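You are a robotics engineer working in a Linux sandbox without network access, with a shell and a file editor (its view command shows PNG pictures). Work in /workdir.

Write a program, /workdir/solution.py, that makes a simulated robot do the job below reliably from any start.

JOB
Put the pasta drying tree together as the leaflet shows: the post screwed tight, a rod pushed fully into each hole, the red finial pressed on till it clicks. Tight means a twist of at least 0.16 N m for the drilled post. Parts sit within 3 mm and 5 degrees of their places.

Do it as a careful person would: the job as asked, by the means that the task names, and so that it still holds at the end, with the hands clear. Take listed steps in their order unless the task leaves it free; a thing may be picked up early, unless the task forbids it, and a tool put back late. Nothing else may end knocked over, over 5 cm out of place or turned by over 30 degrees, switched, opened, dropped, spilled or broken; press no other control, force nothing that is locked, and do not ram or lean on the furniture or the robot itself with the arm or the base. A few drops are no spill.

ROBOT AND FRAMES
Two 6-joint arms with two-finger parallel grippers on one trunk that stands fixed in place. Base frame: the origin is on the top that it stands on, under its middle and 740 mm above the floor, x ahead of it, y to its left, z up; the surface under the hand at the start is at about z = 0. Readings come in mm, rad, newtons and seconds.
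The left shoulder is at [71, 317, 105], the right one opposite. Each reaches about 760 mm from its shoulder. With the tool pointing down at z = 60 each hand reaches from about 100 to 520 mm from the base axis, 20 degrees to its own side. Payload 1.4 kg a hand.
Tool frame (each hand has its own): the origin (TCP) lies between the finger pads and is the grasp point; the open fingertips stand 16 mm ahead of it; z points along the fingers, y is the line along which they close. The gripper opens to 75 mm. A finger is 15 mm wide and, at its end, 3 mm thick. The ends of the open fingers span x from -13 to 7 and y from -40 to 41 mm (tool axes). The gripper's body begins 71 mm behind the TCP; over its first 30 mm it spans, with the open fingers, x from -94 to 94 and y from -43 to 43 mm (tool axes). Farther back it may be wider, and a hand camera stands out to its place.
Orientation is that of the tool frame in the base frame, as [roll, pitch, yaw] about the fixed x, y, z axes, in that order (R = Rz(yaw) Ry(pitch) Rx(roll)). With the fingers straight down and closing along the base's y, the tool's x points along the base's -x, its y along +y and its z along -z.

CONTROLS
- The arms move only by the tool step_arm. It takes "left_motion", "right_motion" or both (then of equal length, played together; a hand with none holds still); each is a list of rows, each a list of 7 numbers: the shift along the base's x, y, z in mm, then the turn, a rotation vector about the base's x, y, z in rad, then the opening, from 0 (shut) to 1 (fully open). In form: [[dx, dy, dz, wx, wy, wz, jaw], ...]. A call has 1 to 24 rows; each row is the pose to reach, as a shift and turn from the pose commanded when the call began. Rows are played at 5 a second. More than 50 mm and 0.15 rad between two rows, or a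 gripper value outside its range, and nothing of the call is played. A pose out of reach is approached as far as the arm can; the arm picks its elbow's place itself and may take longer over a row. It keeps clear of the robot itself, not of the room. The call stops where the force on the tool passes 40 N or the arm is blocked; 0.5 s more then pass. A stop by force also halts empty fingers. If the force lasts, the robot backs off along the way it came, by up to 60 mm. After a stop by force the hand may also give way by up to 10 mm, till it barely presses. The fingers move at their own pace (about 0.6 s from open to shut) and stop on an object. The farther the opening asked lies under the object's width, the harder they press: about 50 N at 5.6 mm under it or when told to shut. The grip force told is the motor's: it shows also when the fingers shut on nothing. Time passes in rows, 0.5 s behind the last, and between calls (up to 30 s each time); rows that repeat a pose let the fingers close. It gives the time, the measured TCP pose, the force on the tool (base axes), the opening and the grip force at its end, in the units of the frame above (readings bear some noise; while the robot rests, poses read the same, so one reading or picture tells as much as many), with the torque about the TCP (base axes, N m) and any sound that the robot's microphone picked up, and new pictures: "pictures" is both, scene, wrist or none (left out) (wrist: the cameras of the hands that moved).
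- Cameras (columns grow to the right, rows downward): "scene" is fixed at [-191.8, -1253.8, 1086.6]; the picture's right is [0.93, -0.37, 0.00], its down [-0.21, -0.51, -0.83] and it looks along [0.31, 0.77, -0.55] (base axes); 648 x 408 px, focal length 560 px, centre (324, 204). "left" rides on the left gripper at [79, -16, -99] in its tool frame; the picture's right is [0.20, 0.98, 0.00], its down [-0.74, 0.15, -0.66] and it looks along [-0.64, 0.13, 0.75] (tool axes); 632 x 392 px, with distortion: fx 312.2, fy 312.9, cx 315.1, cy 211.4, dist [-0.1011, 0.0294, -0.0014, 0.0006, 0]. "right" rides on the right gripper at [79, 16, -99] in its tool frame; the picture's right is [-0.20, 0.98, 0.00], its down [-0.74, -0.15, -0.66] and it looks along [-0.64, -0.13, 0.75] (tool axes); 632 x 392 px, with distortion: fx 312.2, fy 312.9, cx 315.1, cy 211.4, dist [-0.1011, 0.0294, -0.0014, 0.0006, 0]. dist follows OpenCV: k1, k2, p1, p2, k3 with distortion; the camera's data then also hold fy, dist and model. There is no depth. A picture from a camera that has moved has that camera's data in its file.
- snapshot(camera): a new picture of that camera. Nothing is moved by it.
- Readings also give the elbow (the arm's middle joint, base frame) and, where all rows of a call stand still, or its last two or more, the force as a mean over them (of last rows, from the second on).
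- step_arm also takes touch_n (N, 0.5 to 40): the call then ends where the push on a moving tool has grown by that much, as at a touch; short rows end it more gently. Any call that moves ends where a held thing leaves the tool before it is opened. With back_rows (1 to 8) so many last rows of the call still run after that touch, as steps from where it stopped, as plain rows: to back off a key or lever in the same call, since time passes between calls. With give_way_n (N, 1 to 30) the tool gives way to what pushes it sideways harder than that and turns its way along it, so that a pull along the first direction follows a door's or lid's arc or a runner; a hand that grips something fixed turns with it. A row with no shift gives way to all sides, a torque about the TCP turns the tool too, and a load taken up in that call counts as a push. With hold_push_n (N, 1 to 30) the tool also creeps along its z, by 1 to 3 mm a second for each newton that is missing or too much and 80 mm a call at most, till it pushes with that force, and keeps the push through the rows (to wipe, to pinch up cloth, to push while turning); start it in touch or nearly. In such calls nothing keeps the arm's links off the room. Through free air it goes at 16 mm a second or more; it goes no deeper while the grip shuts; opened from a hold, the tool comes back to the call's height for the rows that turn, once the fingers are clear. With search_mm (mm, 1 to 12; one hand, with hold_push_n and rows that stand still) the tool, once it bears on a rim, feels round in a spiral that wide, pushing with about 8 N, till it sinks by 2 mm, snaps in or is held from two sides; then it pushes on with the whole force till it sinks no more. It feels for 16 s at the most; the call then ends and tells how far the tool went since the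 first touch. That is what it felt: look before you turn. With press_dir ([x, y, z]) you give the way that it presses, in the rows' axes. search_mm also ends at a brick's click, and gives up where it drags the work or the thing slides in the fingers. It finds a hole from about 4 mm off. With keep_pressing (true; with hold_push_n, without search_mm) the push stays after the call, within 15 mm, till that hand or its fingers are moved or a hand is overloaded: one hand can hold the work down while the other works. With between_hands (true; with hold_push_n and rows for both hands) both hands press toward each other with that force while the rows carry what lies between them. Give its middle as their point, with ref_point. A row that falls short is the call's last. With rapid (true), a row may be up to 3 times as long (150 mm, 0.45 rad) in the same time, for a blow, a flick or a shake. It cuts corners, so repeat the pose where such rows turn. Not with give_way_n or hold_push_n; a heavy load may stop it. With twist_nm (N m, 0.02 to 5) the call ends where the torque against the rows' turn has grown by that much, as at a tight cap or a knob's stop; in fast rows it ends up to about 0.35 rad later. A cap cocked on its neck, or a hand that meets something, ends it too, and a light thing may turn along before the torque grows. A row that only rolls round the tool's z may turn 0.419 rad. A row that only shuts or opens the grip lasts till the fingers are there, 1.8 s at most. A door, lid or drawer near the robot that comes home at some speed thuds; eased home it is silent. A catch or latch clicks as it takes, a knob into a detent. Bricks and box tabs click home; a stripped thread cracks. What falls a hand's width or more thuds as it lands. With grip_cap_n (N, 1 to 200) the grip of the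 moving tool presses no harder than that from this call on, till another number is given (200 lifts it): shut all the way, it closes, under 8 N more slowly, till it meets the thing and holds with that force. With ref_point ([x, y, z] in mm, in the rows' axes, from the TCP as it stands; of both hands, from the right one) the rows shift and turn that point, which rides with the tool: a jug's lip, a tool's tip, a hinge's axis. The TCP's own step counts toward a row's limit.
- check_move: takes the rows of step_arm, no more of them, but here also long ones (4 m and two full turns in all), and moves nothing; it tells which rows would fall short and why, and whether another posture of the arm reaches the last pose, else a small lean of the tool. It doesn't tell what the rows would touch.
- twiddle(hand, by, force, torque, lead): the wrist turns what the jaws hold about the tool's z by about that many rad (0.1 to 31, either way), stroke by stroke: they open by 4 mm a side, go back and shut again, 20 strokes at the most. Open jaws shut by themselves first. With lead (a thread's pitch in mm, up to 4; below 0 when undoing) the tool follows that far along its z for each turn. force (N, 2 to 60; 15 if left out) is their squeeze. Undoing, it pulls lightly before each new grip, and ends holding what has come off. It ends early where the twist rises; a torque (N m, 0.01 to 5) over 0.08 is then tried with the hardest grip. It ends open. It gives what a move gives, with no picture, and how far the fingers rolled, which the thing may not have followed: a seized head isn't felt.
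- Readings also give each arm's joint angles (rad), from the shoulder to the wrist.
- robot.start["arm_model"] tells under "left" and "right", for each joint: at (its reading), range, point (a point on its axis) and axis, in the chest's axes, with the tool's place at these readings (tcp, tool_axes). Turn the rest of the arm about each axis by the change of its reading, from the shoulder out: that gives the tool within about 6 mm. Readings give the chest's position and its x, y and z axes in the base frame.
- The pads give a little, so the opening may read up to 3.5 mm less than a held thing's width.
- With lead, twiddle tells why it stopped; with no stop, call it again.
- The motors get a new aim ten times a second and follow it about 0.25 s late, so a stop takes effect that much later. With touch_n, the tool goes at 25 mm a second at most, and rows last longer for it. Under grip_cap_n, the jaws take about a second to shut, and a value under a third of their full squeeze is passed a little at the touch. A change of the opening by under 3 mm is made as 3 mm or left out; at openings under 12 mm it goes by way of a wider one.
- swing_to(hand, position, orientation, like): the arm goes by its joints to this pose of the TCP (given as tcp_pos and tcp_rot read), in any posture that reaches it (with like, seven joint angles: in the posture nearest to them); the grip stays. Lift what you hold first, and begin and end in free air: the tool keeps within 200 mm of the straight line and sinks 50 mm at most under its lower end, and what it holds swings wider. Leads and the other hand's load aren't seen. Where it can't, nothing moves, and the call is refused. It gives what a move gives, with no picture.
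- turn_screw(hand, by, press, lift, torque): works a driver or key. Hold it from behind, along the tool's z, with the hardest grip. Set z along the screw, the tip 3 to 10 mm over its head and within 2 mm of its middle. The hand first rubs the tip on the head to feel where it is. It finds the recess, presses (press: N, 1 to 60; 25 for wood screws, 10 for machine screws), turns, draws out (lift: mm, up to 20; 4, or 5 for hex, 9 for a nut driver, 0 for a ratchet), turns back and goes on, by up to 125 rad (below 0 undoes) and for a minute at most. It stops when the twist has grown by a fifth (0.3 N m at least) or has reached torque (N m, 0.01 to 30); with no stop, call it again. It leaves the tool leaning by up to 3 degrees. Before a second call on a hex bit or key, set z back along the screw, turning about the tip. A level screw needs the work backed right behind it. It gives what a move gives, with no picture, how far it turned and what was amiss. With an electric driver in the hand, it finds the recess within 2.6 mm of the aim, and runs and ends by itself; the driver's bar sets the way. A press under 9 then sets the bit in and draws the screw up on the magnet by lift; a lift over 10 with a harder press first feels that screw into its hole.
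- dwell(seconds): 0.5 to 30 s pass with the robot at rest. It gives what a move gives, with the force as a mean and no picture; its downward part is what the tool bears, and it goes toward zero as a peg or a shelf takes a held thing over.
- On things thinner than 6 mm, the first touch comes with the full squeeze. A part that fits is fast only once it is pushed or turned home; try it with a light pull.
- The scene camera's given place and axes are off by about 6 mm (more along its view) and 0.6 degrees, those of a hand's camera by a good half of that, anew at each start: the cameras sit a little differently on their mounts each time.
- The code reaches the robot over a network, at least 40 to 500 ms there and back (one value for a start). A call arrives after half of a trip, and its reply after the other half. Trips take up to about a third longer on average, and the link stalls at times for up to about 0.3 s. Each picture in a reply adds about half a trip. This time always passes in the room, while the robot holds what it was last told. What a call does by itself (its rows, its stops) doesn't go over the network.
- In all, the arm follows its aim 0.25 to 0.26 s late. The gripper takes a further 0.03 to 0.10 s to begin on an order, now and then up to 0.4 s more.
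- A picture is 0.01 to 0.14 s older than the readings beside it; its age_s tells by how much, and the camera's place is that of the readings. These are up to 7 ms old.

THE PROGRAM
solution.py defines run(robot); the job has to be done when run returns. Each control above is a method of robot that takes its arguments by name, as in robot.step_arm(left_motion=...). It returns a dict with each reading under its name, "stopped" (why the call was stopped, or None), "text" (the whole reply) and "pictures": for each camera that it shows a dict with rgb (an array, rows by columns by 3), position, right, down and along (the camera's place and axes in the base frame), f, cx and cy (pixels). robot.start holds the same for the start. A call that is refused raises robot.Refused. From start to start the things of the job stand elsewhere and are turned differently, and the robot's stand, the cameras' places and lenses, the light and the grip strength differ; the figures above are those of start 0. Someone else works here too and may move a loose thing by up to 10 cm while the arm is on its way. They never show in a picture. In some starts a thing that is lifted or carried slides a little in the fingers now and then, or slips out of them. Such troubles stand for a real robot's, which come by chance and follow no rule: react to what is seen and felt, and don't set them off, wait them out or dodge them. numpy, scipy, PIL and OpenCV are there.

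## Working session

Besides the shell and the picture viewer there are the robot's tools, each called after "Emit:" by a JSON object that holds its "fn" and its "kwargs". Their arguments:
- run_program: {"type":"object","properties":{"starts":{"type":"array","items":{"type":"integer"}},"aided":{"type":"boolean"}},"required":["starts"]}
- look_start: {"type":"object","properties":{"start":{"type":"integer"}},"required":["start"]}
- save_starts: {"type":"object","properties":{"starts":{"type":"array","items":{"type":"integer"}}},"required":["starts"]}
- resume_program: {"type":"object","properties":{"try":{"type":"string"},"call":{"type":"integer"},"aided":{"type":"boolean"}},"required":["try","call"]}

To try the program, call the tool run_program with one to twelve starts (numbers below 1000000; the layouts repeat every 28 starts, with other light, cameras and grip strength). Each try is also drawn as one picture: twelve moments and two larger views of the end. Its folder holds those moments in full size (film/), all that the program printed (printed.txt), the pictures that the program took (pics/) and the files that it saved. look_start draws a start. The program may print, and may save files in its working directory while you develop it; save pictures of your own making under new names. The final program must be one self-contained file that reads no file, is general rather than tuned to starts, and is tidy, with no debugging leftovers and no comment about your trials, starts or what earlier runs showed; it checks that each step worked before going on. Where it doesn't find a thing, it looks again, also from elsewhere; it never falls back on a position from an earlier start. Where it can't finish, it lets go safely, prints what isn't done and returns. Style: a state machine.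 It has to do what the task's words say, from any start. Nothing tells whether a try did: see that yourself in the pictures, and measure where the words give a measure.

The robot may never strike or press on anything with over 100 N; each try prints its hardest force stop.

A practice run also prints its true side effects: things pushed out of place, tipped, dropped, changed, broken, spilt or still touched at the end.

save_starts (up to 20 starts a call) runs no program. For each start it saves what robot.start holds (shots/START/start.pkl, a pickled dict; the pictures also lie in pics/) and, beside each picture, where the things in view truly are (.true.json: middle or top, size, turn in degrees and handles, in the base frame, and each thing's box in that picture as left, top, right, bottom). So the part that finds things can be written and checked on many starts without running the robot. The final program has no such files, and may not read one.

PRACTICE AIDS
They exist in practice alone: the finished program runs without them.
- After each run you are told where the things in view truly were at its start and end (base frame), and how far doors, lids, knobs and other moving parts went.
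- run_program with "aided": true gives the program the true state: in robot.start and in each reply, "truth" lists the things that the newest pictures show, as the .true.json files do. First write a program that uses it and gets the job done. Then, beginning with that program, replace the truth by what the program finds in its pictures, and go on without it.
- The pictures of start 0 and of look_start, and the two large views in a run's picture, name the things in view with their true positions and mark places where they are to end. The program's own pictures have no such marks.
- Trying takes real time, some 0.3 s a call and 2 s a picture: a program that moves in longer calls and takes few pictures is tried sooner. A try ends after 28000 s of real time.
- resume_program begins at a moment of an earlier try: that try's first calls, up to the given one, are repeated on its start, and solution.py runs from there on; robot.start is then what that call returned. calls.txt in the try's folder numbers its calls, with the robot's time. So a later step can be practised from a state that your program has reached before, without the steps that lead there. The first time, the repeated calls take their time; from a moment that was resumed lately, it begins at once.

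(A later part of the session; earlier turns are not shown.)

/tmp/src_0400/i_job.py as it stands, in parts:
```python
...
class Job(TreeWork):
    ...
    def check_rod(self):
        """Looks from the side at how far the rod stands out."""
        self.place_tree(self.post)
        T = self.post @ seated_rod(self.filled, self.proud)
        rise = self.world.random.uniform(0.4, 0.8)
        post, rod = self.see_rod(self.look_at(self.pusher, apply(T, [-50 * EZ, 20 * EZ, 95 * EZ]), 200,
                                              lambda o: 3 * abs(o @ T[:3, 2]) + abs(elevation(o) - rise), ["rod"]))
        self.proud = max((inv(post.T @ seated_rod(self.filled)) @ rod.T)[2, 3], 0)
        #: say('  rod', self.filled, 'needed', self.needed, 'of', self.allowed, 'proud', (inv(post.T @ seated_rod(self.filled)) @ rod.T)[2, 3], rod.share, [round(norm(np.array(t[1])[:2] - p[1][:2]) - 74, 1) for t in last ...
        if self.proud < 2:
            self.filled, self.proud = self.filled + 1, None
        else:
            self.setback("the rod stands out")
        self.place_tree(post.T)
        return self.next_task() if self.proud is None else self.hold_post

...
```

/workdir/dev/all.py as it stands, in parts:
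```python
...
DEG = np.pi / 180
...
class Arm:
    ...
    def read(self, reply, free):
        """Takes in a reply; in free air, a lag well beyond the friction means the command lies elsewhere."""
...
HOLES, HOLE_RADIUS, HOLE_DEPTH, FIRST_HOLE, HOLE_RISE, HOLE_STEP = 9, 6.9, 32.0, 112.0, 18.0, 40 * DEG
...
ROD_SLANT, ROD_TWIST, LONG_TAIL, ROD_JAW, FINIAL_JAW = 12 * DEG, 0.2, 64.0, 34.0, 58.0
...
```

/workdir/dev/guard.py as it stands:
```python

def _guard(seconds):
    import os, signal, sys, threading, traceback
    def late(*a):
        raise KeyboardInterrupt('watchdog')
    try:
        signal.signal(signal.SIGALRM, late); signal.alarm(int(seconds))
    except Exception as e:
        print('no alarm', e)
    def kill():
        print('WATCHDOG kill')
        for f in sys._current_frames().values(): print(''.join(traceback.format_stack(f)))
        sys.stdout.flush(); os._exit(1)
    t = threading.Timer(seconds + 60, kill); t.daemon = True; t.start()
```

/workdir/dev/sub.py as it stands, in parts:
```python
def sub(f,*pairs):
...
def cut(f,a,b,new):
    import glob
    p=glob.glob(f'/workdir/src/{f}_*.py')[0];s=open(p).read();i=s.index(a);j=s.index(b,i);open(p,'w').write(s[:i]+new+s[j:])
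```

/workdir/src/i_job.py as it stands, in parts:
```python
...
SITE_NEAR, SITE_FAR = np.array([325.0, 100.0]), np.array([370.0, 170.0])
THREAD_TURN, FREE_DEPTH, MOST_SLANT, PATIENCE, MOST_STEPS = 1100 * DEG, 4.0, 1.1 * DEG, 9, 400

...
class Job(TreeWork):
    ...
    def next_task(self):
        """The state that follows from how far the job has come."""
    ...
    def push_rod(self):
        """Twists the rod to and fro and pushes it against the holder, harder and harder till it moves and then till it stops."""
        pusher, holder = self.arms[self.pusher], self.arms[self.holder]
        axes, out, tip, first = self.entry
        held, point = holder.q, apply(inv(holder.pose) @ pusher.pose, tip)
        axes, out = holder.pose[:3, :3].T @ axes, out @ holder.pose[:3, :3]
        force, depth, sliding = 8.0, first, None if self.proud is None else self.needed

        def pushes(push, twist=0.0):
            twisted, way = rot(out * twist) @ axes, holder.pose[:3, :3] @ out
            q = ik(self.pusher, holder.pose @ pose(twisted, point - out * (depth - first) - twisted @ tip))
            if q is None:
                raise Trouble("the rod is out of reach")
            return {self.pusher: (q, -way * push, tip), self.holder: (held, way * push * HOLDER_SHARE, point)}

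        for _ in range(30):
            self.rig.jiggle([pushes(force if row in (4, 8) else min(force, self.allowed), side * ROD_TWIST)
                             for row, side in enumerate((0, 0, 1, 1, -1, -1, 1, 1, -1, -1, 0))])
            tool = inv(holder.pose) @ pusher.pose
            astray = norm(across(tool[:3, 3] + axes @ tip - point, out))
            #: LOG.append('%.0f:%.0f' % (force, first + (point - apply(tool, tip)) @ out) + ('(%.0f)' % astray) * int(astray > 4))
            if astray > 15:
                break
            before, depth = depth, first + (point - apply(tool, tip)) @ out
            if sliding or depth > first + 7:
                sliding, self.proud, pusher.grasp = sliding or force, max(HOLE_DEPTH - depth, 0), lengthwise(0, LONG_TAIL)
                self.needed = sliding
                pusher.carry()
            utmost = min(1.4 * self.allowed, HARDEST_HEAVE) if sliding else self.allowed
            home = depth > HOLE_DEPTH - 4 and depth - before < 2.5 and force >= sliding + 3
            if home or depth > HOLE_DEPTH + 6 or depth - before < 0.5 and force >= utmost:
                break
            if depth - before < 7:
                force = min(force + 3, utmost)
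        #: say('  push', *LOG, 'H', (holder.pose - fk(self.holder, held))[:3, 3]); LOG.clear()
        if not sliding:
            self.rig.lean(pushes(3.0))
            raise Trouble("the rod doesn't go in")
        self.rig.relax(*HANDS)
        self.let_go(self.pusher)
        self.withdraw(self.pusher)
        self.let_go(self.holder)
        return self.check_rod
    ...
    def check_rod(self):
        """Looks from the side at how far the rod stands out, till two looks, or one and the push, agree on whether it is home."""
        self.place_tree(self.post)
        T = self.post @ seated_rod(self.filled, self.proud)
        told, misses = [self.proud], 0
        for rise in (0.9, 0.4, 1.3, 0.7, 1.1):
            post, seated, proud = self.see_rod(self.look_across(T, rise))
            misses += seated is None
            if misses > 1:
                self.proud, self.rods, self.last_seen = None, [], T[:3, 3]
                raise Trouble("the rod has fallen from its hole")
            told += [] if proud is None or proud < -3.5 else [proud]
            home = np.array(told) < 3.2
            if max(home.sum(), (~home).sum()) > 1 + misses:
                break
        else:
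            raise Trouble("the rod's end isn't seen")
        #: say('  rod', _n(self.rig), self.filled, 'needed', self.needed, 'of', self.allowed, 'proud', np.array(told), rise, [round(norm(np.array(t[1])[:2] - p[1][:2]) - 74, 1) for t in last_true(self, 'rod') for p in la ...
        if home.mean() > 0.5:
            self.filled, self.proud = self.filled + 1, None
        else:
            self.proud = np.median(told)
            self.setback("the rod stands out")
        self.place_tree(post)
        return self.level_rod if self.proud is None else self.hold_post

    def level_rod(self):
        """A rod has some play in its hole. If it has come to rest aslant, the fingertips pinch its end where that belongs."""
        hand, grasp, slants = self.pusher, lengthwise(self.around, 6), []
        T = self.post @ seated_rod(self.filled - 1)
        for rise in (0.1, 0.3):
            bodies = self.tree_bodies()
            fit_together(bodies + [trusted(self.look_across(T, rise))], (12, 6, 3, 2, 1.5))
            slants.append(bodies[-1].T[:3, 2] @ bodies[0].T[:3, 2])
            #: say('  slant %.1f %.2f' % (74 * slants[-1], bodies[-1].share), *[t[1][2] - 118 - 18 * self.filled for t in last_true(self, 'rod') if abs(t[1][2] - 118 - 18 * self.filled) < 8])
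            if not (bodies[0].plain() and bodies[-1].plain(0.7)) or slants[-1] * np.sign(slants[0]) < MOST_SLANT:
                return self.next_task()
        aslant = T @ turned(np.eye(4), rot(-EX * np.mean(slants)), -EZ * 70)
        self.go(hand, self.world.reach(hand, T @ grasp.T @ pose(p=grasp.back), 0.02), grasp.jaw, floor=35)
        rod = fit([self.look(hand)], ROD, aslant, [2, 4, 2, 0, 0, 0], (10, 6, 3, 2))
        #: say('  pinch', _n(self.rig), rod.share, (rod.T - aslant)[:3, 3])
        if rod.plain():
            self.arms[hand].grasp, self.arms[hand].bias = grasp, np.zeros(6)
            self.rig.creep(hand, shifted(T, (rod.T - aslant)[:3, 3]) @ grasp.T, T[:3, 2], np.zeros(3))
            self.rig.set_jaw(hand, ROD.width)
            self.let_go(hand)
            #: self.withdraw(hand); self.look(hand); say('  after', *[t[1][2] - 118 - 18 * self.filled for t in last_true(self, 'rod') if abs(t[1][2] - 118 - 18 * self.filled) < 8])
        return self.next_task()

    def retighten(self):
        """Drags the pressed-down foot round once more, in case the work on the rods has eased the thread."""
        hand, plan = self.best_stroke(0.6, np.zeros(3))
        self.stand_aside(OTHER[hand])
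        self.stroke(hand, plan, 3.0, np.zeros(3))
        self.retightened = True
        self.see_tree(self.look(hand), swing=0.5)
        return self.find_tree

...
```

```bash
cd /workdir; sed -n 280,297p src/i_job.py; grep -n "HOLE_DEPTH\|ROD_LENGTH =\|ROD_RADIUS" src/a_geom.py src/e_vision.py src/b_model.py src/f_world.py | head; cat dev/exp_base.py
```

```text
        fit_together([rod, trusted(view)], (16, 7, 3, 1.5))
        grip = inv(arm.pose) @ rod.T
        if not (rod.plain(0.5) and fit_to_push(grip)):
            arm.carry(ROD, grip)
            raise Trouble("the rod has turned in the fingers")
        return grip

    def start_rod(self):
        """Sets the rod's tip into the mouth of the next hole."""
        hand, k = self.pusher, self.filled
        arm, grips, gaping = self.arms[hand], [], []
        ready = seated_rod(k, HOLE_DEPTH) @ pose(rot(EZ * self.around))

        def measure():
            view, bodies = self.look(hand), self.tree_bodies(0.03)
            if hand not in self.rig.touching:
                grips.append(self.rod_grip(hand, view))
            camera = trusted(view)
src/e_vision.py:9:HOLES, HOLE_RADIUS, HOLE_DEPTH, FIRST_HOLE, HOLE_RISE, HOLE_STEP = 9, 6.9, 32.0, 112.0, 18.0, 40 * DEG
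src/e_vision.py:10:ROD_RADIUS, ROD_LENGTH = 6.0, 170.0
src/e_vision.py:29:    return hole_frame(k) @ pose(p=EZ * (ROD_LENGTH / 2 - HOLE_DEPTH + proud))
src/e_vision.py:69:    return side_outline(eye, ROD_RADIUS, 4 - ROD_LENGTH / 2, ROD_LENGTH / 2 - 4, 28)
src/e_vision.py:138:ROD = Part("rod", rod_outline, capsule(-EZ * 81, EZ * 81, ROD_RADIUS + 0.5), 1.0, 10.8, 0.12)
src/e_vision.py:139:ROD_SIDES = Part("rod", lambda eye: side_outline(eye, ROD_RADIUS, -60, 60, 16), ROD.solid, 1.0)
src/e_vision.py:209:    arcs = apply(T, (ROD_RADIUS - 0.3) * np.array([out, -out[::-1] if eye[2] > 0 else out]) + (ROD_LENGTH / 2 - 0.3) * EZ)

LOG = []; FORCE0 = 0; SKIP_RODS = 0; STOP = None; FIRST = None
def _tracer(J):
    """Logs chosen locals whenever chosen lines have run."""
    import sys, linecache
def _wrap(cls, name, after):
    f = getattr(cls, name)
    def g(s, *a, **k):
        r = f(s, *a, **k); after(s, r, *a, **k); return r
    setattr(cls, name, g)
def _n(rig): return rig.robot.first + len(rig.robot.log) - 1
_fit = fit_together; FITS = []; _J = []
def fit_together(bodies, reaches):
    import sys
    caller = sys._getframe(1); who = caller.f_code.co_name
    if who in ('fit', 'fit_widely'): caller = caller.f_back; who = caller.f_code.co_name
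    if who in ('find_foot', 'find_lying_post', 'rod_from_streak', 'find_ball', '<listcomp>'): return _fit(bodies, reaches)
    T0 = [b.T for b in bodies]; pre = [(b.part and b.part.name, b.T, b.spread, b.about, [(v.tag, v.camera, v.doubt) for v in b.views], [bodies.index(m) for m in b.moved_by]) for b in bodies]
    _fit(bodies, reaches)
    FITS.append(dict(n=_n(_J[0].rig), who=who, pre=pre, filled=_J[0].filled, reaches=reaches, T=[b.T for b in bodies], q=[(b.share, b.count) for b in bodies],
                     pics=[(v.tag, [v.project(moved_outline(b.T, b.part.outline(apply(inv(b.T), v.eye)))[:, 0]).astype(np.float32) for b in bodies if b.part]) for c in bodies for v in c.views]))
    if not QUIET: _tell(who, bodies, T0)
QUIET = []; _wide = fit_widely
def fit_widely(bodies, reaches, shifts):
    import sys
    T0 = [b.T for b in bodies]; QUIET.append(1); n = len(FITS); _wide(bodies, reaches, shifts); QUIET.clear()
    del FITS[n + 1:]; FITS[-1].update(who=sys._getframe(1).f_code.co_name, T=[b.T for b in bodies], q=[(b.share, b.count) for b in bodies], pics=[(v.tag, [v.project(moved_outline(b.T, b.part.outline(apply(inv(b.T), v.eye)))[:, 0]).astype(np.float32) for b in bodies if b.part]) for c in bodies for v in c.views])
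    _tell(sys._getframe(1).f_code.co_name, bodies, T0)
def _tell(who, bodies, T0):
    if V > 2 or min([b.share for b in bodies if b.part][:1]) < .7: say('   fit', _n(_J[0].rig), who, *['%s %.2f/%d %s' % (b.part.name, b.share, b.count, apply(b.T, b.about) - apply(T, b.about)) for b, T in zip(bodies, T0) if b.part][:2])
_look = Rig.look; VIEWS = {}
def _look2(s, hand, margin=3):
    v = _look(s, hand, margin); v.tag = len(s.robot.log) - 1; o = s.arms[OTHER[hand]]; VIEWS[v.tag] = (hand, s.arms[hand].pose, s.arms[hand].width, v.camera, o.q, o.width); return v
Rig.look = _look2
_wrap(Rig, 'creep', lambda s, r, hand, T, out, point: V > 2 and say('   creep', _n(s), apply(s.arms[hand].pose, point) - apply(T, point)))
_wrap(TreeWork, 'stroke', lambda s, r, hand, plan, *a, **k: V > 1 + (not s.tight) and say('  stroke', _n(s.rig), hand, np.r_[plan[0], plan[1]] * [1 / DEG, 1, 1 / DEG, 1]))
_wrap(Hands, 'close_on', lambda s, r, hand, part, T, g: V > 2 and say('   closed', _n(s.rig), hand, part.name, s.arms[hand].width, (inv(T) @ s.arms[hand].pose)[:3, 3]))
def last_true(J, *names):
    r = next((r for k, _, r in J.rig.robot.log[::-1] if k == 'snapshot'), {})
    return [(t['name'][-4:], t['centre'], t.get('yaw'), t.get('tilt')) for t in r.get('truth', []) if any(n in t['name'] for n in names) and 'board' not in t['name']]
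def experiment(robot, J):
    if J is None: J = Job(robot); J.state = 'survey'
    _J.append(J); J.state = FIRST or J.state
    try:
        for i in range(600):
            if J.state is None or (STOP and i and STOP(J)): break
            t = time.process_time(); name = J.state
            nxt = J.step(getattr(J, name)) if hasattr(J, 'step') else getattr(J, name)()
            J.state = nxt and nxt.__name__
            if SKIP_RODS and J.state == 'turn_tree': J.state = 'press_finial' if J.crowned else 'pass_finial' if J.carrier(FINIAL) else 'fetch_finial'
            keep('cp_%d_%s' % (_n(J.rig), J.state), J); say('>', name, _n(J.rig), 't%d' % J.rig.reply['time'], 'r%d' % (time.time() - robot.t0))
    finally:
        pickle.dump((FITS, VIEWS), open('fits.pkl', 'wb'))
V = 2

def rod_state(J, k=None):
    k = J.filled if k is None else k
    T = J.rig.reply.get('truth', []); p = [t for t in T if t['name'] == 'drilled post']
    R = [t for t in T if t['name'] == 'beech rod' and abs(t['centre'][2] - 136 - 18 * k) < 9]
    if not p or not R: return '?'
    p, t = p[0], R[0]; d = np.array(t['centre'][:2]) - p['centre'][:2]; a = (p['yaw'] - 90 + 40 * k) * DEG
    al, lat = d @ level(a)[:2], d @ level(a + np.pi / 2)[:2]
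    return 'p%4.1f l%4.1f z%2.0f y%2.0f r%3d' % (abs(al) - 74, lat * np.sign(al), t['centre'][2] - 136 - 18 * k, (t['yaw'] - p['yaw'] - 40 * k) % 180 - 90, t.get('tilt') or 0)
def probe(self):
    pusher, holder = self.arms[self.pusher], self.arms[self.holder]
    axes, out, tip, first = self.entry
    held, point = holder.q, apply(inv(holder.pose) @ pusher.pose, tip)
    axes, out = holder.pose[:3, :3].T @ axes, out @ holder.pose[:3, :3]
    D = [first]
    def pushes(push, twist=0.0):
        twisted, way = rot(out * twist) @ axes, holder.pose[:3, :3] @ out
        q = ik(self.pusher, holder.pose @ pose(twisted, point - out * (D[0] - first) - twisted @ tip))
        return {self.pusher: (q, -way * push, tip), self.holder: (held, way * push * HOLDER_SHARE, point)}
    def tell(tag):
        D[0] = first + (point - apply(inv(holder.pose) @ pusher.pose, tip)) @ out; r = self.rig.reply; way = holder.pose[:3, :3] @ out
        F = lambda h: np.array(r.get(h + '_mean force', r[h + '_force'])) @ way
        say('  ', tag, rod_state(self), 'd %.1f F %.1f %.1f' % (D[0], F(self.pusher), F(self.holder)), extra(r))
    def jig(f, tw=ROD_TWIST, mid=0):
        self.rig.jiggle([pushes(f, mid + s * tw) for s in (0, 0, 1, 1, -1, -1, 1, 1, -1, -1, 0)]); tell('jig %d' % f)
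    def drop(tag):
        self.rig.set_jaw(self.pusher, 24); tell('open ' + tag); self.rig.set_jaw(self.pusher, 0); tell('shut')
```

```bash
cd /workdir; mkdir -p bak; cp -r src bak/src_1850; python3 - <<'E'
exec(open('dev/sub.py').read())
cut('i','    def level_rod(self):','    def retighten(self):','')
sub('i','return self.level_rod if self.proud is None else self.hold_post','return self.next_task() if self.proud is None else self.hold_post',
 'THREAD_TURN, FREE_DEPTH, MOST_SLANT, PATIENCE, MOST_STEPS = 1100 * DEG, 4.0, 1.1 * DEG, 9, 400','THREAD_TURN, FREE_DEPTH, CATCH_FORCE, PATIENCE, MOST_STEPS = 1100 * DEG, 4.0, 20.0, 9, 400')
E
cat dev/sub.py; grep -n "def retighten" -B4 src/i_job.py; for r in runs/03[03]_*; do echo $r; grep -h "^ *push " $r/out.txt | cut -c1-120 | head -9; done
```

```text
def sub(f,*pairs):
    f='/workdir/src/'+next(x for x in __import__('os').listdir('/workdir/src') if x.startswith(f+'_')) if len(f)==1 else f
    s=open(f).read()
    for a,b in zip(pairs[::2],pairs[1::2]):
        if isinstance(a,tuple):
            assert s.count(a[0])==1,(f,a[0],s.count(a[0]));i=s.index(a[0]);j=s.index(a[1],i+1) if a[1] else len(s);s=s[:i]+b+s[j:]
        else:
            assert s.count(a)==1,(f,a,s.count(a));s=s.replace(a,b)
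    open(f,'w').write(s)

def cut(f,a,b,new):
    import glob
    p=glob.glob(f'/workdir/src/{f}_*.py')[0];s=open(p).read();i=s.index(a);j=s.index(b,i);open(p,'w').write(s[:i]+new+s[j:])
416-            self.setback("the rod stands out")
417-        self.place_tree(post)
418-        return self.next_task() if self.proud is None else self.hold_post
419-
420:    def retighten(self):
runs/030_start0
runs/030_start17
  push 8:4 11:5 14:8 14:9 17:13 17:17 17:21 17:24 17:27 17:30 17:32 20:32 23:32
  push 8:5 14:10 14:14 14:18 14:22 14:25 14:29 14:31 17:31 20:31
  push 8:4 11:4 14:4 17:6 20:10 20:12 23:17 23:22 23:26 23:31 23:32 26:32
  push 8:3 17:6 17:9 20:18 20:23 20:28 20:31 23:31 26:31
  push 8:4 17:8 17:10 20:15 20:19 20:23 20:27 20:31 20:31 23:31 26:31
  push 8:3 17:6 17:8 20:13 20:18 20:23 20:27 20:30 20:30 23:30 26:30
  push 8:29 22:28 25:28 28:28 28:28
  push 8:4 22:19 22:27 22:33 22:33 25:32 28:33
  push 8:3 19:14 19:21 19:27 19:31 19:31 22:31 25:31
runs/030_start7
runs/033_start12
  push 8:5 11:6 14:7 17:9 20:12 20:17 20:21 20:25 20:28 20:31 20:32 23:32 26:31
  push 8:4 17:4 20:4 23:4 26:14 26:21 26:22 29:26 29:28 32:32 32:34 35:37 35:41 35:45
  push 8:4 23:6 26:10 26:13 26:16 29:22 29:26 29:28 32:32 32:32
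  push 8:4 23:21 23:29 23:32 23:32 26:32 29:32
  push 8:28 25:27 28:27 31:27 34:27 37:27 38:27
  push 8:3 25:10 25:16 25:20 25:25 25:30 25:30 28:30 31:30
  push 8:3 22:20 22:25 22:30 22:31 25:31 28:31
  push 8:3 19:5 22:5 25:14 25:19 25:25 25:31 25:32 28:32 31:31
  push 8:3 22:17 22:22 22:28 22:31 22:31 25:31 28:32 31:32
runs/033_start16
  push 8:5 11:8 14:10 17:15 17:19 17:23 17:26 17:30 17:33 20:33 23:33
  push 8:4 14:4 17:17 17:20 17:21 20:21 23:22 26:23 29:34 29:34 32:34
  push 8:4 14:5 17:5 20:6 23:12 23:15 23:18 26:28 26:32 26:32 29:32
  push 8:2 20:3 23:16 23:17 26:17 29:19 32:20 35:27 35:31 35:31
  push 8:3 20:3 23:3 26:4 29:17 29:18 32:19 35:21 38:29 38:32 38:32
  push 8:4 26:8 26:10 29:20 29:24 29:25 32:27 35:29 38:31 38:32 38:32
  push 8:4 26:14 26:15 29:15 32:16 35:18 38:20 38:23 38:28 38:31 38:32 38:32
  push 8:4 23:9 23:12 26:19 26:21 29:23 32:25 35:26 38:29 38:32 38:33 38:33
  push 8:2 20:2 23:3 26:4 29:5 32:8 35:12 35:15 38:17 38:18
runs/033_start19
  push 8:4 11:5 14:8 17:14 17:18 17:21 17:26 17:30 17:33 20:32 23:32
  push 8:4 14:8 14:9 17:16 17:21 17:25 17:30 17:32 20:32 23:32
  push 8:3 14:3 17:4 20:6 23:10 23:13 26:22 26:23 29:26 29:27 32:32 32:32
  push 8:4 20:5 23:18 23:20 26:28 26:34 26:34 29:34
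  push 8:3 20:3 23:4 26:4 29:20 29:22 32:31 32:32 35:32
  push 8:29 31:29 34:29 37:29 38:29
  push 8:4 31:18 31:19 34:33 34:35 37:38 37:41 38:51
  push 8:3 28:19 28:20 31:21 34:31 34:33 37:35 38:39 38:41 38:45
  push 8:5 25:19 25:21 28:33 28:32 31:33
```

```bash
cd /workdir; python3 - <<'E'
exec(open('dev/sub.py').read())
sub('i','CATCH_FORCE, ','','4.0, 20.0, 9, 400','4.0, 9, 400',
'force, depth, sliding = 8.0, first, None if self.proud is None else self.needed','force, depth, sliding = 8.0, first, None if self.proud is None else self.needed\n        twisting = depth < HOLE_DEPTH - 4',
'side * ROD_TWIST)\n                             for row','side * ROD_TWIST * twisting)\n                             for row',
"'%.0f:%.0f' % (force, first","'%.0f%s%.0f' % (force, ':' if twisting else '=', first",
"""            home = depth > HOLE_DEPTH - 4 and depth - before < 2.5 and force >= sliding + 3
            if home or depth > HOLE_DEPTH + 6 or depth - before < 0.5 and force >= utmost:
                break
            if depth - before < 7:
                force = min(force + 3, utmost)
""","""            if sliding and depth - before > 1.2:
                sliding = force
            home = depth > HOLE_DEPTH - 4 and force >= sliding + 6
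            if home or depth > HOLE_DEPTH + 6 or depth - before < 0.5 and force >= utmost and (twisting or depth > HOLE_DEPTH - 4):
                break
            twisting = depth < HOLE_DEPTH - (4 if depth - before < 1.2 and not twisting else 13)
            if depth - before < 7:
                force = min(force + 3, utmost)
""")
E
sed -n '/def push_rod/,/def see_rod/p' src/i_job.py
```

```text
    def push_rod(self):
        """Twists the rod to and fro and pushes it against the holder, harder and harder till it moves and then till it stops."""
        pusher, holder = self.arms[self.pusher], self.arms[self.holder]
        axes, out, tip, first = self.entry
        held, point = holder.q, apply(inv(holder.pose) @ pusher.pose, tip)
        axes, out = holder.pose[:3, :3].T @ axes, out @ holder.pose[:3, :3]
        force, depth, sliding = 8.0, first, None if self.proud is None else self.needed
        twisting = depth < HOLE_DEPTH - 4

        def pushes(push, twist=0.0):
            twisted, way = rot(out * twist) @ axes, holder.pose[:3, :3] @ out
            q = ik(self.pusher, holder.pose @ pose(twisted, point - out * (depth - first) - twisted @ tip))
            if q is None:
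                raise Trouble("the rod is out of reach")
            return {self.pusher: (q, -way * push, tip), self.holder: (held, way * push * HOLDER_SHARE, point)}

        for _ in range(30):
            self.rig.jiggle([pushes(force if row in (4, 8) else min(force, self.allowed), side * ROD_TWIST * twisting)
                             for row, side in enumerate((0, 0, 1, 1, -1, -1, 1, 1, -1, -1, 0))])
            tool = inv(holder.pose) @ pusher.pose
            astray = norm(across(tool[:3, 3] + axes @ tip - point, out))
            #: LOG.append('%.0f%s%.0f' % (force, ':' if twisting else '=', first + (point - apply(tool, tip)) @ out) + ('(%.0f)' % astray) * int(astray > 4))
            if astray > 15:
                break
            before, depth = depth, first + (point - apply(tool, tip)) @ out
            if sliding or depth > first + 7:
                sliding, self.proud, pusher.grasp = sliding or force, max(HOLE_DEPTH - depth, 0), lengthwise(0, LONG_TAIL)
                self.needed = sliding
                pusher.carry()
            utmost = min(1.4 * self.allowed, HARDEST_HEAVE) if sliding else self.allowed
            if sliding and depth - before > 1.2:
                sliding = force
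            home = depth > HOLE_DEPTH - 4 and force >= sliding + 6
            if home or depth > HOLE_DEPTH + 6 or depth - before < 0.5 and force >= utmost and (twisting or depth > HOLE_DEPTH - 4):
                break
            twisting = depth < HOLE_DEPTH - (4 if depth - before < 1.2 and not twisting else 13)
            if depth - before < 7:
                force = min(force + 3, utmost)
        #: say('  push', *LOG, 'H', (holder.pose - fk(self.holder, held))[:3, 3]); LOG.clear()
        if not sliding:
            self.rig.lean(pushes(3.0))
            raise Trouble("the rod doesn't go in")
        self.rig.relax(*HANDS)
        self.let_go(self.pusher)
        self.withdraw(self.pusher)
        self.let_go(self.holder)
        return self.check_rod

    def see_rod(self, view):
```

```bash
cd /workdir; python3 build.py dev/job.py 6000 V=2 'STOP=lambda J: J.filled == 9' && python3 dev/names.py solution.py; cat dry; timeout 500 ./dry 4 2>&1 | tail -3
```

```text
unknown self attrs []
#!/bin/bash
cd /workdir; export OMP_NUM_THREADS=1; echo "$@" | tr ' ' '\n' | timeout 570 xargs -P2 -n1 python3 dev/dry.py 2>&1 | uniq -c | sed 's/^ *//' | cut -c1-220
1 The tree is put together.
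1 4 done [28, 28, 28, 28, 28, 28, 28, 28, 28, 28] pass 2 back 0 find 2 sim 1244 cpu 64
```

Emit:
{"fn": "run_program", "kwargs": {"starts": [50,44,12], "aided": true}}

```text
start 50: the program ran to its end; ended at 1749 s after 829 calls; force stops 0; side effects: none; picture: runs/044_start50/film.png
truly, at the start (base frame, mm): pasta tree foot middle [336.0, -71.0, 20.0], turned -97.0 degrees; beech rod middle [366.0, 218.0, 24.0], turned 3.0 degrees; beech rod middle [364.0, 263.0, 24.0], turned 3.0 degrees; beech rod middle [362.0, 308.0, 24.0], turned 3.0 degrees; beech rod middle [359.0, 353.0, 24.0], turned 3.0 degrees; beech rod middle [492.0, 405.0, 14.0], turned 79.0 degrees; beech rod middle [333.0, -293.0, 24.0], turned -1.0 degrees; beech rod middle [332.0, -338.0, 24.0], turned -1.0 degrees; beech rod middle [332.0, -383.0, 24.0], turned -1.0 degrees; beech rod middle [331.0, -428.0, 24.0], turned -1.0 degrees; drilled post middle [377.0, -228.0, 35.0], turned -91.0 degrees; red finial middle [519.0, 287.0, 26.0], turned -174.0 degrees; left rod board middle [401.0, 320.0, 12.0], turned -87.0 degrees; right rod board middle [372.0, -323.0, 18.0], turned -91.0 degrees; pasta tree leaflet middle [677.0, -378.0, 133.0], turned -89.0 degrees; t-shirt leaflet middle [279.0, -395.0, -123.0], turned -90.0 degrees
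truly, at the end (base frame, mm): pasta tree foot middle [330.0, -109.0, 20.0], turned -146.0 degrees; beech rod middle [377.0, -167.0, 208.0], turned -51.0 degrees; beech rod middle [403.0, -123.0, 226.0], turned 169.0 degrees; beech rod middle [395.0, -74.0, 244.0], turned -151.0 degrees; beech rod middle [358.0, -40.0, 261.0], turned -112.0 degrees; beech rod middle [307.0, -39.0, 280.0], turned -72.0 degrees; beech rod middle [267.0, -70.0, 136.0], turned -32.0 degrees; beech rod middle [257.0, -120.0, 154.0], turned 8.0 degrees; beech rod middle [283.0, -166.0, 172.0], turned 50.0 degrees; beech rod middle [330.0, -183.0, 190.0], turned 89.0 degrees; drilled post middle [330.0, -109.0, 168.0], turned -122.0 degrees; red finial middle [520.0, 288.0, 26.0], turned -174.0 degrees; right rod board middle [368.0, -326.0, 18.0], turned -89.0 degrees; yellow t-shirt middle [598.0, -1.0, 32.0], its own corners (two of the hem, then the upper outer ends) [[519.0, -5.0, 1.0], [591.0, 3.0, 1.0], [647.0, -99.0, 1.0], [543.0, 76.0, 1.0]], the middle of its top edge [682.0, -23.0, 5.0], 21% lying open; left rod board middle [402.0, 320.0, 12.0], turned -87.0 degrees
Trouble: the rod stands out.

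start 44: the program ran to its end; ended at 1815 s after 753 calls; force stops 0; side effects: none; picture: runs/044_start44/film.png
truly, at the start (base frame, mm): pasta tree foot middle [302.0, -85.0, 20.0], turned -51.0 degrees; beech rod middle [256.0, 148.0, 24.0], turned -9.0 degrees; beech rod middle [263.0, 192.0, 24.0], turned -9.0 degrees; beech rod middle [270.0, 237.0, 24.0], turned -9.0 degrees; beech rod middle [414.0, 327.0, 14.0], turned 85.0 degrees; beech rod middle [284.0, 326.0, 24.0], turned -9.0 degrees; beech rod middle [299.0, -337.0, 24.0], turned -1.0 degrees; beech rod middle [298.0, -382.0, 24.0], turned -1.0 degrees; beech rod middle [396.0, -429.0, 21.0], turned -2.0 degrees; beech rod middle [297.0, -472.0, 24.0], turned -1.0 degrees; drilled post middle [344.0, -271.0, 35.0], turned -91.0 degrees; red finial middle [561.0, 188.0, 18.0], turned -112.0 degrees; left rod board middle [311.0, 240.0, 12.0], turned -99.0 degrees; right rod board middle [338.0, -367.0, 18.0], turned -91.0 degrees; pasta tree leaflet middle [629.0, -413.0, 133.0], turned -90.0 degrees; yellow t-shirt middle [548.0, -51.0, 32.0], its own corners (two of the hem, then the upper outer ends) [[469.0, -55.0, 1.0], [541.0, -47.0, 1.0], [597.0, -149.0, 1.0], [493.0, 26.0, 1.0]], the middle of its top edge [632.0, -73.0, 5.0], 21% lying open
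truly, at the end (base frame, mm): pasta tree foot middle [327.0, -110.0, 20.0], turned -122.0 degrees; beech rod middle [322.0, -184.0, 190.0], turned -94.0 degrees; beech rod middle [399.0, -129.0, 226.0], turned -15.0 degrees; beech rod middle [395.0, -79.0, 244.0], turned -155.0 degrees; beech rod middle [306.0, -39.0, 281.0], turned -74.0 degrees; beech rod middle [359.0, -43.0, 262.0], turned 64.0 degrees; beech rod middle [266.0, -68.0, 134.0], turned -35.0 degrees; beech rod middle [254.0, -119.0, 154.0], turned 7.0 degrees; beech rod middle [370.0, -171.0, 208.0], turned -55.0 degrees; beech rod middle [278.0, -165.0, 172.0], turned 48.0 degrees; drilled post middle [327.0, -110.0, 168.0], turned -124.0 degrees; red finial middle [561.0, 188.0, 18.0], turned -112.0 degrees; yellow t-shirt middle [548.0, -51.0, 32.0], its own corners (two of the hem, then the upper outer ends) [[469.0, -55.0, 1.0], [541.0, -47.0, 1.0], [597.0, -149.0, 1.0], [493.0, 26.0, 1.0]], the middle of its top edge [632.0, -73.0, 5.0], 21% lying open; left rod board middle [313.0, 241.0, 12.0], turned -99.0 degrees; right rod board middle [339.0, -366.0, 18.0], turned -91.0 degrees

start 12: the program ran to its end; ended at 289 s after 150 calls; force stops 0; side effects: none; picture: runs/044_start12/film.png
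truly, at the start (base frame, mm): pasta tree foot middle [250.0, 204.0, 20.0], turned 43.0 degrees; beech rod middle [313.0, 433.0, 24.0], turned 24.0 degrees; beech rod middle [295.0, 474.0, 24.0], turned 24.0 degrees; beech rod middle [276.0, 515.0, 24.0], turned 24.0 degrees; beech rod middle [257.0, 556.0, 24.0], turned 24.0 degrees; beech rod middle [239.0, 597.0, 24.0], turned 24.0 degrees; beech rod middle [254.0, -86.0, 24.0], turned -2.0 degrees; beech rod middle [252.0, -131.0, 24.0], turned -2.0 degrees; beech rod middle [250.0, -176.0, 24.0], turned -2.0 degrees; beech rod middle [249.0, -221.0, 24.0], turned -2.0 degrees; drilled post middle [299.0, -21.0, 35.0], turned -92.0 degrees; red finial middle [285.0, 665.0, 26.0], turned -153.0 degrees; yellow t-shirt middle [498.0, 199.0, 32.0], its own corners (two of the hem, then the upper outer ends) [[419.0, 195.0, 1.0], [491.0, 203.0, 1.0], [547.0, 101.0, 1.0], [443.0, 276.0, 1.0]], the middle of its top edge [582.0, 177.0, 5.0], 21% lying open; right rod board middle [292.0, -117.0, 18.0], turned -92.0 degrees; pasta tree leaflet middle [575.0, -134.0, 133.0], turned -90.0 degrees; left rod board middle [309.0, 540.0, 12.0], turned -66.0 degrees
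truly, at the end (base frame, mm): pasta tree foot middle [251.0, 213.0, 20.0], turned 34.0 degrees; beech rod middle [313.0, 433.0, 24.0], turned 24.0 degrees; beech rod middle [295.0, 474.0, 24.0], turned 24.0 degrees; beech rod middle [276.0, 515.0, 24.0], turned 24.0 degrees; beech rod middle [257.0, 556.0, 24.0], turned 24.0 degrees; beech rod middle [239.0, 597.0, 24.0], turned 24.0 degrees; beech rod middle [254.0, -86.0, 24.0], turned -2.0 degrees; beech rod middle [252.0, -131.0, 24.0], turned -2.0 degrees; beech rod middle [250.0, -176.0, 24.0], turned -2.0 degrees; beech rod middle [249.0, -221.0, 24.0], turned -2.0 degrees; drilled post middle [251.0, 213.0, 171.0], turned 173.0 degrees; red finial middle [285.0, 665.0, 26.0], turned -153.0 degrees; left rod board middle [309.0, 540.0, 12.0], turned -66.0 degrees; right rod board middle [293.0, -116.0, 18.0], turned -92.0 degrees; yellow t-shirt middle [498.0, 199.0, 32.0], its own corners (two of the hem, then the upper outer ends) [[419.0, 195.0, 1.0], [491.0, 203.0, 1.0], [547.0, 101.0, 1.0], [443.0, 276.0, 1.0]], the middle of its top edge [582.0, 177.0, 5.0], 21% lying open
Trouble: a move ended early (out of reach).
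Trouble: a move ended early (out of reach).
Trouble: a move ended early (out of reach).
Trouble: a move ended early (out of reach).
Trouble: a move ended early (out of reach).
Trouble: a move ended early (out of reach).
Trouble: a move ended early (out of reach).
Trouble: a move ended early (out of reach).
Trouble: a move ended early (out of reach).
Trouble: a move ended early (out of reach).
Not done: the post isn't screwed tight; 9 rods aren't in; the finial isn't pressed on.
```

```bash
cd /workdir; cut -c1-330 runs/044_start12/out.txt | grep -v "^  stroke\|screwed" | head -40
```

```text
  found True True 9 [3209 3654]
> survey 54 t65 r123
> fetch_post 59 t97 r154
   post True [252.4 202.4  52. ] [253.4 203.9  19.9] [250.0, 204.0, 20.0] [247.0, 204.0, 200.0]
   post False [254.4 204.2  33.7] [254.4 205.1  19.9] [250.0, 204.0, 20.0] [247.0, 204.0, 182.0]
  off 71 [-0.2 -0.9  0. ] depth 2.21
   post False [254.7 203.3  25. ] [259.2 201.5  19.9] [249.0, 203.0, 20.0] [249.0, 203.0, 173.0]
  off 74 [-4.6  1.8  0.1] depth 10.94
> set_post 76 t128 r225
  STOP 117 ['right hand out of reach, approached as far as the arm can: row 20 (row 20: the arm would meet the other arm; short by 1.0 mm and 0.052 rad)']
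  TROUBLE 117 a move ended early (out of reach) [('screw_post', 2275), ('g', 2818), ('stroke', 2016), ('follow', 668), ('play', 653)]
> screw_post 117 t225 r367
  STOP 120 ['right hand out of reach, approached as far as the arm can: row 1 (row 1: the arm would meet the other arm; short by 7.0 mm and 0.035 rad)']
  TROUBLE 120 a move ended early (out of reach) [('recover', 2710), ('free_hands', 2694), ('withdraw', 1699), ('follow', 668), ('play', 653)]
> recover 120 t230 r373
  STOP 123 ['right hand out of reach, approached as far as the arm can: row 4 (row 4: the arm would meet the other arm; short by 12.0 mm and 0.035 rad)', 'the right forearm leant on something, up to 9 N']
  TROUBLE 123 a move ended early (out of reach) [('recover', 2710), ('free_hands', 2694), ('withdraw', 1699), ('follow', 668), ('play', 653)]
> recover 123 t235 r377
  STOP 128 ['right hand out of reach, approached as far as the arm can: row 1 (row 1: the arm would meet the other arm; short by 10.0 mm and 0.017 rad)']
  TROUBLE 128 a move ended early (out of reach) [('recover', 2712), ('shake_down', 714), ('play', 653)]
> recover 128 t243 r385
  STOP 131 ['right hand out of reach, approached as far as the arm can: row 1 (row 1: the arm would meet the other arm; short by 13.0 mm and 0.017 rad)']
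  TROUBLE 131 a move ended early (out of reach) [('recover', 2712), ('shake_down', 714), ('play', 653)]
> recover 131 t248 r390
  STOP 134 ['right hand out of reach, approached as far as the arm can: row 1 (row 1: the arm would meet the other arm; short by 13.0 mm and 0.017 rad)']
  TROUBLE 134 a move ended early (out of reach) [('recover', 2712), ('shake_down', 714), ('play', 653)]
> recover 134 t254 r395
  STOP 137 ['right hand out of reach, approached as far as the arm can: row 1 (row 1: the arm would meet the other arm; short by 13.0 mm and 0.017 rad)']
  TROUBLE 137 a move ended early (out of reach) [('recover', 2712), ('shake_down', 714), ('play', 653)]
> recover 137 t260 r401
  STOP 140 ['right hand out of reach, approached as far as the arm can: row 1 (row 1: the arm would meet the other arm; short by 12.0 mm and 0.017 rad)']
  TROUBLE 140 a move ended early (out of reach) [('recover', 2712), ('shake_down', 714), ('play', 653)]
> recover 140 t265 r406
  STOP 143 ['right hand out of reach, approached as far as the arm can: row 1 (row 1: the arm would meet the other arm; short by 12.0 mm and 0.017 rad)']
  TROUBLE 143 a move ended early (out of reach) [('recover', 2712), ('shake_down', 714), ('play', 653)]
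> recover 143 t271 r412
  STOP 146 ['right hand out of reach, approached as far as the arm can: row 1 (row 1: the arm would meet the other arm; short by 13.0 mm and 0.017 rad)']
  TROUBLE 146 a move ended early (out of reach) [('recover', 2712), ('shake_down', 714), ('play', 653)]
> recover 146 t276 r417
> give_up 150 t289 r430
```

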